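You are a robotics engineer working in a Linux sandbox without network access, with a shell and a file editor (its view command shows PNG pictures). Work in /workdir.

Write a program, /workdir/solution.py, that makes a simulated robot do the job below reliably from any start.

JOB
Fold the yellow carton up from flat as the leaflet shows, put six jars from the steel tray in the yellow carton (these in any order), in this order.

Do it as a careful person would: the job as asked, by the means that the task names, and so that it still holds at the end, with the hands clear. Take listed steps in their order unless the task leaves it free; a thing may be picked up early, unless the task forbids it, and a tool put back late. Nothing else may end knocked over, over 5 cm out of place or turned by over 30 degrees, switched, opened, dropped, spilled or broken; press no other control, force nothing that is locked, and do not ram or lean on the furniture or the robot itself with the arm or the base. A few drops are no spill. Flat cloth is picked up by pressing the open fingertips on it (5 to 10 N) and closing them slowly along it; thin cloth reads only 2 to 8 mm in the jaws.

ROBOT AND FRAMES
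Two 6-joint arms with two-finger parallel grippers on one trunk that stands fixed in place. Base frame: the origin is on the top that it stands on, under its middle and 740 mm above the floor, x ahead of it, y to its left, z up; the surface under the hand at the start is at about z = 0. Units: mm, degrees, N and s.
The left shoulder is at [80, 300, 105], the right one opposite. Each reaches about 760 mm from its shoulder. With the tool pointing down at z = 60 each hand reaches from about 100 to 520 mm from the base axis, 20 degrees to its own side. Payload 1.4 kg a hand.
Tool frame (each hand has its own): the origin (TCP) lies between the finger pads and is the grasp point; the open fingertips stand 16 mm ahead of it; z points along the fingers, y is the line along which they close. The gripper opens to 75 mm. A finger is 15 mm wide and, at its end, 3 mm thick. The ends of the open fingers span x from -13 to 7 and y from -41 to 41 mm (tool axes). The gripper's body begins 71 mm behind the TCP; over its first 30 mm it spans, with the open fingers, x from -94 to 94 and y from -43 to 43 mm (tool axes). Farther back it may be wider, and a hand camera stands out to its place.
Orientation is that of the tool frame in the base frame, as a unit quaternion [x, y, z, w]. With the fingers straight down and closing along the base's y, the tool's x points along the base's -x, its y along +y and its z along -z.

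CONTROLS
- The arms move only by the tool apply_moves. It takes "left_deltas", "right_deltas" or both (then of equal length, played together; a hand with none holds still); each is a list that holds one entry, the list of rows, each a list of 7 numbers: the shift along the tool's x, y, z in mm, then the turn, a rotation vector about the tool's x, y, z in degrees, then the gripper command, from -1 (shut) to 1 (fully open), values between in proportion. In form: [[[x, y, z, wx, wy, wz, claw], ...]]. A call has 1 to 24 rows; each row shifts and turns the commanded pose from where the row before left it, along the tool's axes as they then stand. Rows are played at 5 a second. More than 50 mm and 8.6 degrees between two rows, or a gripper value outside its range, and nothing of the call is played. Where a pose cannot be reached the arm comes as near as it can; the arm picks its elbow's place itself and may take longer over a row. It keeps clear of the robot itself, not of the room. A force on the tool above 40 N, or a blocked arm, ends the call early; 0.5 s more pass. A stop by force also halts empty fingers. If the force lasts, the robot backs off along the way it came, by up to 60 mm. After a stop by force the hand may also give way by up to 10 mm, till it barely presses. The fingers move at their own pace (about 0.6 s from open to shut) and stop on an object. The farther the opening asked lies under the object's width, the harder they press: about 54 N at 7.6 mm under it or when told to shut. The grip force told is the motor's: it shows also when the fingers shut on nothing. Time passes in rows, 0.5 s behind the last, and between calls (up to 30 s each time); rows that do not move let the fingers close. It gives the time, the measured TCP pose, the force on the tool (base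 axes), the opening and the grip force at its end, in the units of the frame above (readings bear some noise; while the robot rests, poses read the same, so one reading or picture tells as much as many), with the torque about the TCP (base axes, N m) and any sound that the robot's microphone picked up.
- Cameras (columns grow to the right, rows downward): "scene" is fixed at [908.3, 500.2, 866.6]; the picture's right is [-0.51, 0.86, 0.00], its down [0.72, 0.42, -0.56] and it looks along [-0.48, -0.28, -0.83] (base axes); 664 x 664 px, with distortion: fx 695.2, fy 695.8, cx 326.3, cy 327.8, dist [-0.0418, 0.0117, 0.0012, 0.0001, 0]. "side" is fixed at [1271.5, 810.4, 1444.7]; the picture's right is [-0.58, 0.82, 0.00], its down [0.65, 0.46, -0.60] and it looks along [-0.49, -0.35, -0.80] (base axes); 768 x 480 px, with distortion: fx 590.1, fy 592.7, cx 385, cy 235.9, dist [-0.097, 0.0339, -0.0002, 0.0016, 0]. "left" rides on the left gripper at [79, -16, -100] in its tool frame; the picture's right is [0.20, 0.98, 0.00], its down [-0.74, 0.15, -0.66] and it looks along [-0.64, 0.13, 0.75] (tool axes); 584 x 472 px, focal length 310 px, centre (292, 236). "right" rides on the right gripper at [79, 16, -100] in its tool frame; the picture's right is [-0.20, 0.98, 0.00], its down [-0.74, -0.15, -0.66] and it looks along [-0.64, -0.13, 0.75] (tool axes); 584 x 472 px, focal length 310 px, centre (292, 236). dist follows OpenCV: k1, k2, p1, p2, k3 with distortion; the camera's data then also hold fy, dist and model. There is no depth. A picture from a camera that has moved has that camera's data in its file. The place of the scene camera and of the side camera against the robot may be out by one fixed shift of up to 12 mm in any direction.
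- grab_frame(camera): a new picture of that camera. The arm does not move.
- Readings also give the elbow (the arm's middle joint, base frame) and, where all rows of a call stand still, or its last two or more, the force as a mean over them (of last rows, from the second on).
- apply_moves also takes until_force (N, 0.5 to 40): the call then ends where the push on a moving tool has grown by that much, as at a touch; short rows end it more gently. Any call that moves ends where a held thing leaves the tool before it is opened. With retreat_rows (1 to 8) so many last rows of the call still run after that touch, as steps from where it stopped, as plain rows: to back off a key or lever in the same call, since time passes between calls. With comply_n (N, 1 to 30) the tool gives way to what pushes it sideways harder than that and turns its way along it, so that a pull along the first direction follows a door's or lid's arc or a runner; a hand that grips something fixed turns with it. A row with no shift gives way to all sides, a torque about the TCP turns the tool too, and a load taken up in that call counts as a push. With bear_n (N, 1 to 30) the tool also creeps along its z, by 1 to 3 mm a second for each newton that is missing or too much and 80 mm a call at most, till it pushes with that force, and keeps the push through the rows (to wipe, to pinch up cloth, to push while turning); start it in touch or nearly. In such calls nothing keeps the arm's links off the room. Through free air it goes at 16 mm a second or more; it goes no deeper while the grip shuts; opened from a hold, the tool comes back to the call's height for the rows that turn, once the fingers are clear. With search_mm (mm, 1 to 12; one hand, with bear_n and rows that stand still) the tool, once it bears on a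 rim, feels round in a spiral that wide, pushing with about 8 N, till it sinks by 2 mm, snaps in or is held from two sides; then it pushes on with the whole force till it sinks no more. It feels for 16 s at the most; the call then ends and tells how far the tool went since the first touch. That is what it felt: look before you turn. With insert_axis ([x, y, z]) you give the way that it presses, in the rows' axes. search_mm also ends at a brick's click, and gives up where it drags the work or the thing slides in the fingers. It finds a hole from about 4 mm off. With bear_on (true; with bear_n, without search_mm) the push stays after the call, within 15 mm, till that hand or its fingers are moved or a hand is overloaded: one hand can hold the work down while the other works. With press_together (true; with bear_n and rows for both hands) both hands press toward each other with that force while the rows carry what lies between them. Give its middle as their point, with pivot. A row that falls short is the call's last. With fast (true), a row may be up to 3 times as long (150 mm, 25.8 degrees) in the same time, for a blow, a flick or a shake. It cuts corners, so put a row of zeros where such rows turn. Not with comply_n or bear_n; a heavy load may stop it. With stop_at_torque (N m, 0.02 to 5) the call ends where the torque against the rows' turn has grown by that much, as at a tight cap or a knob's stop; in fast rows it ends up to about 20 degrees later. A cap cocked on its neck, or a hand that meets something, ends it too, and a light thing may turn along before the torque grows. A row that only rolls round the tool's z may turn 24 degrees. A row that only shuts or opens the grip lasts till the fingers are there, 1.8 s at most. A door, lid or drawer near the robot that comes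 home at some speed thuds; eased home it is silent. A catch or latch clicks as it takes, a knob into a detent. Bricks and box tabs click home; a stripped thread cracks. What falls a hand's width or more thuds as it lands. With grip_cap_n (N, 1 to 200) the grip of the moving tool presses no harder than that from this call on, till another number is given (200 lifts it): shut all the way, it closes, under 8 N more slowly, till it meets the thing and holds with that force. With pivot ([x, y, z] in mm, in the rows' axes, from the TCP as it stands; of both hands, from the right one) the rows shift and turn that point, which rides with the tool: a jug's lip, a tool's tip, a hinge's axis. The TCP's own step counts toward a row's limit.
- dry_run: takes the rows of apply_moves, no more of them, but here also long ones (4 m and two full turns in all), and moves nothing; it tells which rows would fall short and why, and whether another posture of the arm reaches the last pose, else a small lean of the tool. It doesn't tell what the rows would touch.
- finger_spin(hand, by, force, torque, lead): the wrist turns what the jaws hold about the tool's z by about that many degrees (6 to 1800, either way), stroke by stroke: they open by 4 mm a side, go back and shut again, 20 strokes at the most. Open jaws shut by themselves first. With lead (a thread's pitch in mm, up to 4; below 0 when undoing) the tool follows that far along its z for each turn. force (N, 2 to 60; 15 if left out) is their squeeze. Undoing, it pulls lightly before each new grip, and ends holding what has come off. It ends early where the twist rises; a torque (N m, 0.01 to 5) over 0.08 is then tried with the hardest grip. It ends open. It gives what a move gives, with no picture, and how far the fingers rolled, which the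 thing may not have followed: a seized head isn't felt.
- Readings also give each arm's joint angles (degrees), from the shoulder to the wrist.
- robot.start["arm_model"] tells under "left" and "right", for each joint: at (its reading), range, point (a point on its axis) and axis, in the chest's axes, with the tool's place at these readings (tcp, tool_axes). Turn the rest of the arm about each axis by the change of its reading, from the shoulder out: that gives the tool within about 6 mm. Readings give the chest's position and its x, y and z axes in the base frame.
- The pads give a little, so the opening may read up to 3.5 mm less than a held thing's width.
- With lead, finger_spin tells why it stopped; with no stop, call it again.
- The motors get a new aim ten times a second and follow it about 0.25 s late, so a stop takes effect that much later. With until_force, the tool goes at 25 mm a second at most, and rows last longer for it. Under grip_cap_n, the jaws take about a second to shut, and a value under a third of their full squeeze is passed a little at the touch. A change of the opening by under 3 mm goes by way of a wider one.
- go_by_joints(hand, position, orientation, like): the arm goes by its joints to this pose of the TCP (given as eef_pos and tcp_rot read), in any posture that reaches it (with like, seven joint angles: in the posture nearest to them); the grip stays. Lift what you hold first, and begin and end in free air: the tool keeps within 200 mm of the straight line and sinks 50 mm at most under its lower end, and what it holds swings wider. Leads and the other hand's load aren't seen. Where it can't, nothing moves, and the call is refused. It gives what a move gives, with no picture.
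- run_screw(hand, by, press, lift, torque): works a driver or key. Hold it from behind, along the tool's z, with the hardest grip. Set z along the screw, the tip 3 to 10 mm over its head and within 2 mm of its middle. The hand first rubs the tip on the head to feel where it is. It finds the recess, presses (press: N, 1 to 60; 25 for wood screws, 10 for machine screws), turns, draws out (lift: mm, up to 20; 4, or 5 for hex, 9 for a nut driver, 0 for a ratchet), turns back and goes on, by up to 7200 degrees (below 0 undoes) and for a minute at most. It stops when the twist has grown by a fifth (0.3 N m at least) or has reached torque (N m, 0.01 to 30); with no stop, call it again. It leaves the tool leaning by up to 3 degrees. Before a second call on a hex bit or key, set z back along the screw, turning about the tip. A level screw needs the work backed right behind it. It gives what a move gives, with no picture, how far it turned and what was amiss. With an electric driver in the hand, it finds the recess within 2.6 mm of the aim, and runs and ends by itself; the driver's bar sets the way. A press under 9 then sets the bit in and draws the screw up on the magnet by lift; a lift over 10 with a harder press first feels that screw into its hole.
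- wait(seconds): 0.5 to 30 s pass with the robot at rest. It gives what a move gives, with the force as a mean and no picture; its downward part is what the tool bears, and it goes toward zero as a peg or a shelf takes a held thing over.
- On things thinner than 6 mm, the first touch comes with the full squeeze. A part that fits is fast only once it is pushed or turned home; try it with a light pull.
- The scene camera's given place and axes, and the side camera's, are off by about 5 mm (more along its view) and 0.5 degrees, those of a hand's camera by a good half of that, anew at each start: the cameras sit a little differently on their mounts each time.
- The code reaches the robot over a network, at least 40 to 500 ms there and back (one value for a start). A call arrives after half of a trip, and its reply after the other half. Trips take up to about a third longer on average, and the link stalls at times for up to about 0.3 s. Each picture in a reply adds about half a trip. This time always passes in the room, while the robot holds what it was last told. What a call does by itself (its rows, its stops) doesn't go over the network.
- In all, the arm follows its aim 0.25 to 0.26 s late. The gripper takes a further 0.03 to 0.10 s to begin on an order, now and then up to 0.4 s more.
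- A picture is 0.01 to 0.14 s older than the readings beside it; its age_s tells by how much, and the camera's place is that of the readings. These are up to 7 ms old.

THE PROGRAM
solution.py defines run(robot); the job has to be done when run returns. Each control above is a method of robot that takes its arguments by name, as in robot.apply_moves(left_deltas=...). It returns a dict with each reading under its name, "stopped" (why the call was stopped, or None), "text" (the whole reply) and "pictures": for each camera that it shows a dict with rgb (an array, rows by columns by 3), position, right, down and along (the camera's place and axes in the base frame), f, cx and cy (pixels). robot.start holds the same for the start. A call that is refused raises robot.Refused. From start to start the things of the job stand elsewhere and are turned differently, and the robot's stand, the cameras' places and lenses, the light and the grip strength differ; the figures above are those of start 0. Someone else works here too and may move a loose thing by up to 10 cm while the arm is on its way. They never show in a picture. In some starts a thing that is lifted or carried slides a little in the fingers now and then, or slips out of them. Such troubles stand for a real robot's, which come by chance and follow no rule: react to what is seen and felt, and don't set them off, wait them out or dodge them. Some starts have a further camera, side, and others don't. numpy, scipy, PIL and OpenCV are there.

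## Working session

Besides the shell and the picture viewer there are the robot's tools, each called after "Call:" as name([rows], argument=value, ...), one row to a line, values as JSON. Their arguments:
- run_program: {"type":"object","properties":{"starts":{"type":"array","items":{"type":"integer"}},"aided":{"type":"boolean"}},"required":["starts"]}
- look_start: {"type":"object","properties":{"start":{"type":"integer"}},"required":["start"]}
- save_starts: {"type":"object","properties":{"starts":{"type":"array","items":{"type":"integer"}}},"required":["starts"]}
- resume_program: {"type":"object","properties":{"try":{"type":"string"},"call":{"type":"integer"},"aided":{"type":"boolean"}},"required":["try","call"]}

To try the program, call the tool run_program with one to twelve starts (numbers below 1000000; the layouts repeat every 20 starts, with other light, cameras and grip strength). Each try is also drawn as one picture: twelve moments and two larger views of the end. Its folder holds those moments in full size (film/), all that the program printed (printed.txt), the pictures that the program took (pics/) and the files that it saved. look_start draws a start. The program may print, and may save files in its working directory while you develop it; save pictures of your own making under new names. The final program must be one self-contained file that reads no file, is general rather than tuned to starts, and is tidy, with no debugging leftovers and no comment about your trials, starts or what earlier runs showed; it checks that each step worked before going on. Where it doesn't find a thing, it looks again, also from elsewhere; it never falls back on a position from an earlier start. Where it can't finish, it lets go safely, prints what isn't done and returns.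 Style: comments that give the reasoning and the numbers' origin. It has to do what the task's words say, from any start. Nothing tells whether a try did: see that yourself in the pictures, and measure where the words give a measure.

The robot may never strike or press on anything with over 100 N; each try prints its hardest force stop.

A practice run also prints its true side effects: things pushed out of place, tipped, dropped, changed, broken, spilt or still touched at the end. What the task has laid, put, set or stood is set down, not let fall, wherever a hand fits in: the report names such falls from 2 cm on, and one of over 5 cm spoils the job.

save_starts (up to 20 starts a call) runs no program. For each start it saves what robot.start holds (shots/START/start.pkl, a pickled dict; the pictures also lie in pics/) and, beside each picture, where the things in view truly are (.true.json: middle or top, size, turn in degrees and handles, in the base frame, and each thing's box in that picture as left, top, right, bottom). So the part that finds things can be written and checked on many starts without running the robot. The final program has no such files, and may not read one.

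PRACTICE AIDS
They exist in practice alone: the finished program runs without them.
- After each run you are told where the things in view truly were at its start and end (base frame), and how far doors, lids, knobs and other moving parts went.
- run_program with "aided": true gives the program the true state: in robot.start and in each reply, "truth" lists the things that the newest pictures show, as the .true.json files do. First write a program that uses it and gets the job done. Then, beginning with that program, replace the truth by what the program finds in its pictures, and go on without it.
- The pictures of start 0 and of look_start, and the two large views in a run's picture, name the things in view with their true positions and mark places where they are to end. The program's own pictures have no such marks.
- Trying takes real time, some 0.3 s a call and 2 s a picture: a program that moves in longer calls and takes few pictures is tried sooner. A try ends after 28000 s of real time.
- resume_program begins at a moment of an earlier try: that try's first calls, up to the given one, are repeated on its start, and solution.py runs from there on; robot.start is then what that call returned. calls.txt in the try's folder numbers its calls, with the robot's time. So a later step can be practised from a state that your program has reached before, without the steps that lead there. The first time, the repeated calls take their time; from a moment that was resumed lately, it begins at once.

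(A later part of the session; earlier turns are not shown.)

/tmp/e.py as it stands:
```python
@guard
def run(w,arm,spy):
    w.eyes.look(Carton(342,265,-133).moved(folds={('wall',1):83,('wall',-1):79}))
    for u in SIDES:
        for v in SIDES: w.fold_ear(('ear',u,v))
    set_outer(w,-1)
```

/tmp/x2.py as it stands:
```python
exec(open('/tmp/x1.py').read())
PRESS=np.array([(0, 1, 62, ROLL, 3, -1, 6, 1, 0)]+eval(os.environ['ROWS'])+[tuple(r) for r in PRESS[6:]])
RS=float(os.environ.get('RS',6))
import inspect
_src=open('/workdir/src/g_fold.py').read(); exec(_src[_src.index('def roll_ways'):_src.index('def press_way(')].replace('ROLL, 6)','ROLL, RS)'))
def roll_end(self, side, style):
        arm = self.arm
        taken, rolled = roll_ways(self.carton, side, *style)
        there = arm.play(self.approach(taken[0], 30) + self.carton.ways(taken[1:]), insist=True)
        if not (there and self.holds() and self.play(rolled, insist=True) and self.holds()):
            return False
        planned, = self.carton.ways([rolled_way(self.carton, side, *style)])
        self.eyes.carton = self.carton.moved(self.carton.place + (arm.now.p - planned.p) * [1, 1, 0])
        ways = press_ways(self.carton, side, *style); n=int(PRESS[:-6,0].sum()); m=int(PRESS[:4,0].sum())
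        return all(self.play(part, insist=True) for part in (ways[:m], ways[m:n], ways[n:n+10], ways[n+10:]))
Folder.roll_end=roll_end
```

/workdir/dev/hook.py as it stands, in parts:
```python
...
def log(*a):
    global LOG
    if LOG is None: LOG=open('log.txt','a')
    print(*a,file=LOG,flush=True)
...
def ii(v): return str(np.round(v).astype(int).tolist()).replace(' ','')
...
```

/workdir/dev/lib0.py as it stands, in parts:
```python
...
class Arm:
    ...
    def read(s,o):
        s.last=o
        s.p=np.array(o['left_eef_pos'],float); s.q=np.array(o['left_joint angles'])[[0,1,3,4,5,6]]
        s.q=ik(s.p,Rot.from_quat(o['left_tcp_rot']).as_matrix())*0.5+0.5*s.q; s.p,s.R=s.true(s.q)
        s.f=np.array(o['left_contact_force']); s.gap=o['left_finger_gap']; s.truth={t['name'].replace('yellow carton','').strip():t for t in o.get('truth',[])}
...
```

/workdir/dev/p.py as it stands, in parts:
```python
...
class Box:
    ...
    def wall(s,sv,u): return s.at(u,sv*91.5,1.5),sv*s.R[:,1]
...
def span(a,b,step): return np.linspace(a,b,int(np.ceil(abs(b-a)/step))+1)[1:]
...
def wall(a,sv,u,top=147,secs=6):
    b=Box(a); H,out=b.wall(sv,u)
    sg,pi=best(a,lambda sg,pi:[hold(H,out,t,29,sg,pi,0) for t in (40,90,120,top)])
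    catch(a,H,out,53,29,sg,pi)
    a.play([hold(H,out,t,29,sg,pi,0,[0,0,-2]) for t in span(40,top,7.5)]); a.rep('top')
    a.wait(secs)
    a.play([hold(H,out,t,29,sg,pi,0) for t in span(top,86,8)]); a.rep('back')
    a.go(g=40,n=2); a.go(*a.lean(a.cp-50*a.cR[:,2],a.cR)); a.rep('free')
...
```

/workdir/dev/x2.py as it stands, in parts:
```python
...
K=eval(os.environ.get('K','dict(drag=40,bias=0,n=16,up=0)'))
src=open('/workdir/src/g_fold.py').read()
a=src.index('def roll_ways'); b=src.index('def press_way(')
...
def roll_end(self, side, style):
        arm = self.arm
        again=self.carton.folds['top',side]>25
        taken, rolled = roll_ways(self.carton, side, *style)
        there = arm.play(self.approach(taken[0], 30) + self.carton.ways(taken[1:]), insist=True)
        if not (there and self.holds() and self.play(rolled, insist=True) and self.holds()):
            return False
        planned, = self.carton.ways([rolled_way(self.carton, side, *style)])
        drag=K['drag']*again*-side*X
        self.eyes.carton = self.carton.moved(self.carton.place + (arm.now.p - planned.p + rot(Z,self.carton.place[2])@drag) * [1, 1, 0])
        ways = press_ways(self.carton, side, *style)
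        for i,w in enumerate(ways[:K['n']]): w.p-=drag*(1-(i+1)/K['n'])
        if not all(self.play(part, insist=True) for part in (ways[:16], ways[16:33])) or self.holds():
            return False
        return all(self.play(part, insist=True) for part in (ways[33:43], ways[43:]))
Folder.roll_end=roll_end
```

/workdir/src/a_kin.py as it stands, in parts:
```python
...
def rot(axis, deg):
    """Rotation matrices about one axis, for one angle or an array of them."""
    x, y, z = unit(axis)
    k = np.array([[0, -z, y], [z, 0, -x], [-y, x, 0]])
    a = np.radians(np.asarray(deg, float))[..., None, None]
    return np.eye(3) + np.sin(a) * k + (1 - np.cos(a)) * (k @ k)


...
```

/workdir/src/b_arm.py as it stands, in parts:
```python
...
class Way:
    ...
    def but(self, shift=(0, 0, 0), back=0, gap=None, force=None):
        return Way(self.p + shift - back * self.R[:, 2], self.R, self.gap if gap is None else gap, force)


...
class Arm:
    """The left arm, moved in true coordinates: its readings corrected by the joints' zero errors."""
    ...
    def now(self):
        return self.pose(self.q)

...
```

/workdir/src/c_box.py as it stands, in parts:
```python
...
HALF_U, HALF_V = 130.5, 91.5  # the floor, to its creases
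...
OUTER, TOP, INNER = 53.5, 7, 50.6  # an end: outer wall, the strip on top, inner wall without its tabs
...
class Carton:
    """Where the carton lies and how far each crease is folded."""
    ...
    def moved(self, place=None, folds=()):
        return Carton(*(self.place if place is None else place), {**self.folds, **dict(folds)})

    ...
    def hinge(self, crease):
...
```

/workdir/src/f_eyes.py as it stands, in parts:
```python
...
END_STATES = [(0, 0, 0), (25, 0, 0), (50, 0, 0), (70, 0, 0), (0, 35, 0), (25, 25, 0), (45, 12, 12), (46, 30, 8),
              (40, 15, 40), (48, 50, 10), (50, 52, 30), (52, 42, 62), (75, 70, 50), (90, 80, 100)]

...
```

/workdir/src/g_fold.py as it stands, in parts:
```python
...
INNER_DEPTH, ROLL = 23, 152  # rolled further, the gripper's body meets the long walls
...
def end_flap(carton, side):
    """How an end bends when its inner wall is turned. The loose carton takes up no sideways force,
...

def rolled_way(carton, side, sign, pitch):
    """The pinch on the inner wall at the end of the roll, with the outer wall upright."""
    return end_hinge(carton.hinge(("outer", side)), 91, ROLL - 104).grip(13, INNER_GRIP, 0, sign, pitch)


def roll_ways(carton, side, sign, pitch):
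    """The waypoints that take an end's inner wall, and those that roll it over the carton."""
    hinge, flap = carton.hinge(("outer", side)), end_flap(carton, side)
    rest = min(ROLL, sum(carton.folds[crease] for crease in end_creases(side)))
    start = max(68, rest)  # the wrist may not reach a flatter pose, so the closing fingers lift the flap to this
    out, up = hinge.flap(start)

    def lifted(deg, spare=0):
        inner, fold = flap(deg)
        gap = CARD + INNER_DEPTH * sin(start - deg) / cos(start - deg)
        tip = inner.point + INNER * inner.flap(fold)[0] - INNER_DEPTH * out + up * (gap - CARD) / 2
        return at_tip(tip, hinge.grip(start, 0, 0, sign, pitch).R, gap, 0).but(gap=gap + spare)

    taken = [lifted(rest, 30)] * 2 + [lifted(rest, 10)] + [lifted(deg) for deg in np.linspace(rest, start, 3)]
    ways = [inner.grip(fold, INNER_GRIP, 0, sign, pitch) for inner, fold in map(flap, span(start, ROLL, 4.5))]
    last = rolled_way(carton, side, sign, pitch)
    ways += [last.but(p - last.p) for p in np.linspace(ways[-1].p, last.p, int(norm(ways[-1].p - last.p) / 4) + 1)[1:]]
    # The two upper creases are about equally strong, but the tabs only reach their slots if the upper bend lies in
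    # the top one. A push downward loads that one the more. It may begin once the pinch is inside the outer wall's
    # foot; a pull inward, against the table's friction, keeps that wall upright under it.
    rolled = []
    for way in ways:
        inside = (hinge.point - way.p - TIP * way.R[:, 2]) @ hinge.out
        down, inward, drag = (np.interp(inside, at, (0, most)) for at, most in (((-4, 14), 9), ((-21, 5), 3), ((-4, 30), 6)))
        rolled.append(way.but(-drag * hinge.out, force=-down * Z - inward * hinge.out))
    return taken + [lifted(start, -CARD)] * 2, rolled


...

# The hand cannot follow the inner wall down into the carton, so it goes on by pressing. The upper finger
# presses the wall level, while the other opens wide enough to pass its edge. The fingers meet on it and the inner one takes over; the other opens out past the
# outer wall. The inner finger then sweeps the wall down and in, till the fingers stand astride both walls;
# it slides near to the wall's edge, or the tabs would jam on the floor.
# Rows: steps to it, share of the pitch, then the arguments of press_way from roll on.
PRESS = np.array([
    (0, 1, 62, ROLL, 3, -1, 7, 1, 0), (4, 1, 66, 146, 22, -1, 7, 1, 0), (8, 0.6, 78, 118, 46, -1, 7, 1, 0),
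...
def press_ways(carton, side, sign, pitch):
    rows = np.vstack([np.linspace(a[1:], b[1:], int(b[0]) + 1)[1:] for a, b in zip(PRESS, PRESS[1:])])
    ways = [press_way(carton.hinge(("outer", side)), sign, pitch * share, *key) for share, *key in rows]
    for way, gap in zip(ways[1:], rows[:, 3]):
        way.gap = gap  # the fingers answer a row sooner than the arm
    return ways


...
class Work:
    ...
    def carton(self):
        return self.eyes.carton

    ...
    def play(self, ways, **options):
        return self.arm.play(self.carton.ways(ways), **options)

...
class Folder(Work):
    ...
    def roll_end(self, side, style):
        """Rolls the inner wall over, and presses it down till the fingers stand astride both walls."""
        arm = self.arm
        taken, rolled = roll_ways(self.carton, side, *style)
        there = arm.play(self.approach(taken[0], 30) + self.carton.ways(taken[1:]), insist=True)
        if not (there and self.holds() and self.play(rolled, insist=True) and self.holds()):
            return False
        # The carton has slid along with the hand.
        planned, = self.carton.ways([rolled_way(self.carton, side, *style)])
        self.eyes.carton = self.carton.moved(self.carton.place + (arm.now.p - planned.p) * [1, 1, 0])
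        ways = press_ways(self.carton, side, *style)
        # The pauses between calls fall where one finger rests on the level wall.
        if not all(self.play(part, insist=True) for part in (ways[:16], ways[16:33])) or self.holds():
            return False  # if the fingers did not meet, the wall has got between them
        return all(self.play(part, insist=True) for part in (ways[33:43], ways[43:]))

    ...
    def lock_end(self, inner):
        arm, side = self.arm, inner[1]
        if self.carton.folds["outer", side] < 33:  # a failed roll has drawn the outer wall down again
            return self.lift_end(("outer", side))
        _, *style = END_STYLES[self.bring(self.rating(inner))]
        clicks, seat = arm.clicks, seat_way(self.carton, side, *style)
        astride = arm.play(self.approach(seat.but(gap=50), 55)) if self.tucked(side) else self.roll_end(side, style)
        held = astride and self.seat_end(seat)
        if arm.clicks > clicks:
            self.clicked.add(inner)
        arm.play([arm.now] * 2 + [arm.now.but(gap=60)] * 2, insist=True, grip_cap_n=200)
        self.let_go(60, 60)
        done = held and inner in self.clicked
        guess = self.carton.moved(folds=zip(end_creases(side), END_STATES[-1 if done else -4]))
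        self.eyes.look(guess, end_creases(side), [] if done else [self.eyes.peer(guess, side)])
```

```bash
cd /workdir && python3 - <<'P'
p='src/g_fold.py'; s=open(p).read()
s=s.replace('''def rolled_way(carton, side, sign, pitch):''','''def sprung(carton, side):
    """Whether this end was rolled before and has sprung back."""
    return carton.folds["top", side] > 35


def rolled_way(carton, side, sign, pitch):''')
s=s.replace('''    # foot; a pull inward, against the table's friction, keeps that wall upright under it.
''','''    # foot; a pull inward, against the table's friction, keeps that wall upright under it. A top crease that is
    # bent already needs no push, and would give so far under it that the outer wall stayed down.
''')
s=s.replace('''        rolled.append(way.but(-drag * hinge.out, force=-down * Z - inward * hinge.out))
''','''        rolled.append(way.but(-drag * hinge.out, force=None if sprung(carton, side) else -down * Z - inward * hinge.out))
''')
s=s.replace('''# The hand cannot follow the inner wall down into the carton, so it goes on by pressing. The upper finger
# presses the wall level, while the other opens wide enough to pass its edge. The fingers meet on it and the inner one takes over; the other opens out past the
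# outer wall. The inner finger then sweeps the wall down and in, till the fingers stand astride both walls;
# it slides near to the wall's edge, or the tabs would jam on the floor.
''','''# The hand cannot follow the inner wall down into the carton, so it goes on by pressing. The upper finger
# presses the wall level, while the other opens wide enough to pass its edge. The fingers meet on it and the
# inner one takes over; the other opens out past the outer wall. The inner finger then sweeps the wall down
# and in, till the fingers stand astride both walls; it slides near to the wall's edge, or the tabs would
# jam on the floor.
''')
s=s.replace('''        self.eyes.carton = self.carton.moved(self.carton.place + (arm.now.p - planned.p) * [1, 1, 0])
        ways = press_ways(self.carton, side, *style)
''','''        # The outer wall of an end that had sprung back still leans out. The pressing finger draws it upright.
        lean = end_flap(self.carton, side)(ROLL)[0].point[0] * side - HALF_U + TOP / 2
        draw = -DRAW * max(0, lean) * sprung(self.carton, side) * side * X
        slid = arm.now.p - planned.p + rot(Z, self.carton.place[2]) @ draw
        self.eyes.carton = self.carton.moved(self.carton.place + slid * [1, 1, 0])
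        ways = press_ways(self.carton, side, *style)
        for way, share in zip(ways, span(1, 0, 1 / 16)):
            way.p -= share * draw
''')
s=s.replace('''        return all(self.play(part, insist=True) for part in (ways[33:43], ways[43:]))
''','''        # If the wall catches on its way down, the finger lets it rise again and sweeps anew.
        return self.play(ways[33:43], insist=True) and any(self.play(ways[k:], insist=True) for k in (43, 42, 42))
''')
s=s.replace('''        if self.carton.folds["outer", side] < 33:  # a failed''','''        if self.carton.folds["outer", side] < 33 and not sprung(self.carton, side):  # a failed''')
open(p,'w').write(s)
p='src/f_eyes.py'; s=open(p).read()
s=s.replace("""              (40, 15, 40), (48, 50, 10), (50, 52, 30),""","""              (40, 15, 40), (30, 60, 6), (50, 54, 8), (50, 52, 30),""")
open(p,'w').write(s)
P
for k in 0.6 0.8 1.0; do echo "DRAW=$k" > dev/x2.py; echo DRAW $k; for e in "(51,56,6)" "(46,38,8)" "(50,52,30)" "(50,50,60)" "(30,60,6)"; do echo -n "$e "; X=dev/x2.py END=$e BAD=0 python3 dev/lock.py 0:24; done; done
```

```text
DRAW 0.6
(51,56,6) ok 24/24 bad force [ 9. 11. 15.] tries [ 0 24] 17s
(46,38,8) ok 24/24 bad force [ 9.5 11.  12. ] tries [ 0 24] 16s
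(50,52,30) ok 22/24 bad 2 11 force [ 9.5 20.4 25. ] tries [ 0 24] 21s
(50,50,60) ok 10/24 bad 0 1 2 3 4 5 6 9 10 14 16 17 20 22 force [25. 32. 36.] tries [ 0 24] 22s
(30,60,6) ok 0/24 bad 0 1 2 3 4 5 6 7 8 9 10 11 12 13 14 15 16 17 18 19 20 21 22 23 force [ 9.5 18.7 22. ] tries [ 0 24] 20s
DRAW 0.8
(51,56,6) ok 24/24 bad force [ 9.  11.7 13. ] tries [ 0 24] 24s
(46,38,8) ok 24/24 bad force [10. 13. 16.] tries [ 0 24] 21s
(50,52,30) ok 16/24 bad 1 2 4 7 11 13 14 23 force [ 9.5 16.4 30. ] tries [ 0 24] 20s
(50,50,60) ok 1/24 bad 0 1 2 3 4 5 6 7 8 9 10 11 12 13 14 15 16 17 19 20 21 22 23 force [ 9.  31.4 33. ] tries [ 0 24] 18s
(30,60,6) ok 0/24 bad 0 1 2 3 4 5 6 7 8 9 10 11 12 13 14 15 16 17 18 19 20 21 22 23 force [13. 17. 40.] tries [ 0 24] 18s
DRAW 1.0
(51,56,6) ok 24/24 bad force [10.  12.7 22. ] tries [ 0 24] 18s
(46,38,8) ok 24/24 bad force [10.  12.7 13. ] tries [ 0 24] 18s
(50,52,30) ok 7/24 bad 1 2 3 4 5 7 8 11 12 13 14 15 16 19 20 21 23 force [11.  15.7 25. ] tries [ 0 24] 19s
(50,50,60) ok 0/24 bad 0 1 2 3 4 5 6 7 8 9 10 11 12 13 14 15 16 17 18 19 20 21 22 23 force [ 6.5 13.7 55. ] tries [ 0 24] 17s
(30,60,6) ok 3/24 bad 0 2 3 4 5 6 9 10 11 12 13 14 15 16 17 18 19 20 21 22 23 force [14. 37. 47.] tries [ 0 24] 17s
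```

```bash
cd /workdir && python3 - <<'P'
p='src/g_fold.py'; s=open(p).read()
s=s.replace("-DRAW * max(0, lean)","-0.55 * max(0, lean)")
s=s.replace(''' < 33 and not sprung(self.carton, side):  # a failed''',''' < 33:  # a failed''')
s=s.replace('''        # The carton has slid along with the hand.
        planned, = self.carton.ways([rolled_way(self.carton, side, *style)])
        # The outer wall of an end that had sprung back still leans out. The pressing finger draws it upright.
''','''        # The carton has slid along with the hand. The outer wall of an end that had sprung back still leans out;
        # the pressing finger draws it upright against the table's friction, and the carton slides on meanwhile.
        planned, = self.carton.ways([rolled_way(self.carton, side, *style)])
''')
open(p,'w').write(s)
P
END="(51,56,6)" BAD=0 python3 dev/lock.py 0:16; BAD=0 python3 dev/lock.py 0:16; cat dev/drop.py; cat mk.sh
```

```text
ok 16/16 bad force [ 9.  11.5 13. ] tries [ 0 16] 13s
ok 16/16 bad force [11. 14. 15.] tries [ 0 16] 14s

_play=Arm.play; DROPS=[]
def _dropping(s,ways,*a,**k):
    if sys._getframe(1).f_code.co_name=='move_jar' and len(ways)==14 and ways[0].gap==0:
        DROPS.append(0); rng=np.random.default_rng(int(abs(s.zero).sum()*1e4)+len(DROPS))
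        if len(DROPS) in (1,3,5,8):
            n=int(rng.integers(3,14)); log('  INJECT drop at',n,ii(ways[n].p))
            _play(s,ways[:n]+[w.but(gap=66) for w in (ways+ways[-1:]*2)[n:n+3]]); return False
    return _play(s,ways,*a,**k)
Arm.play=_dropping
#!/bin/bash
cd /workdir; cat src/[a-y]_*.py dev/hook.py ${1:-dev/e.py} > solution.py
```

```bash
cd /workdir && cat dev/e.py; cat > dev/inj.py <<'P'

_play=Arm.play; DROPS=[]; SW=[]
def _dropping(s,ways,*a,**k):
    seed=int(abs(s.zero).sum()*1e4)
    if sys._getframe(1).f_code.co_name=='move_jar' and len(ways)==14 and ways[0].gap==0:
        DROPS.append(0); rng=np.random.default_rng(seed+len(DROPS))
        if len(DROPS)==1+seed%6:
            n=int(rng.integers(2,14)); log('  INJECT drop at',n,ii(ways[n].p))
            _play(s,ways[:n]+[w.but(gap=66) for w in (ways+ways[-1:]*2)[n:n+3]]); return False
    if H.get('end') and len(ways) in (14,15) and abs((ways[-1].gap or 0)-14)<0.5:
        SW.append(len(ways))
        if SW.count(14)==1+seed%2:
            log('  INJECT jam'); _play(s,ways[:len(ways)-12],*a,**k); return False
    return _play(s,ways,*a,**k)
Arm.play=_dropping
P
python3 - <<'P'
import glob
for f in sorted(glob.glob('/workdir/src/[a-y]_*.py')): exec(open(f).read())
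w=press_ways(Carton(0,0,0),1,1,0); print(len(w),len(w[43:]),w[-1].gap)
P
```

```text
57 14 14.0
```

```bash
cd /workdir && ./mk.sh dev/inj.py && python3 -c "import solution"
```

```text
(no output)
```

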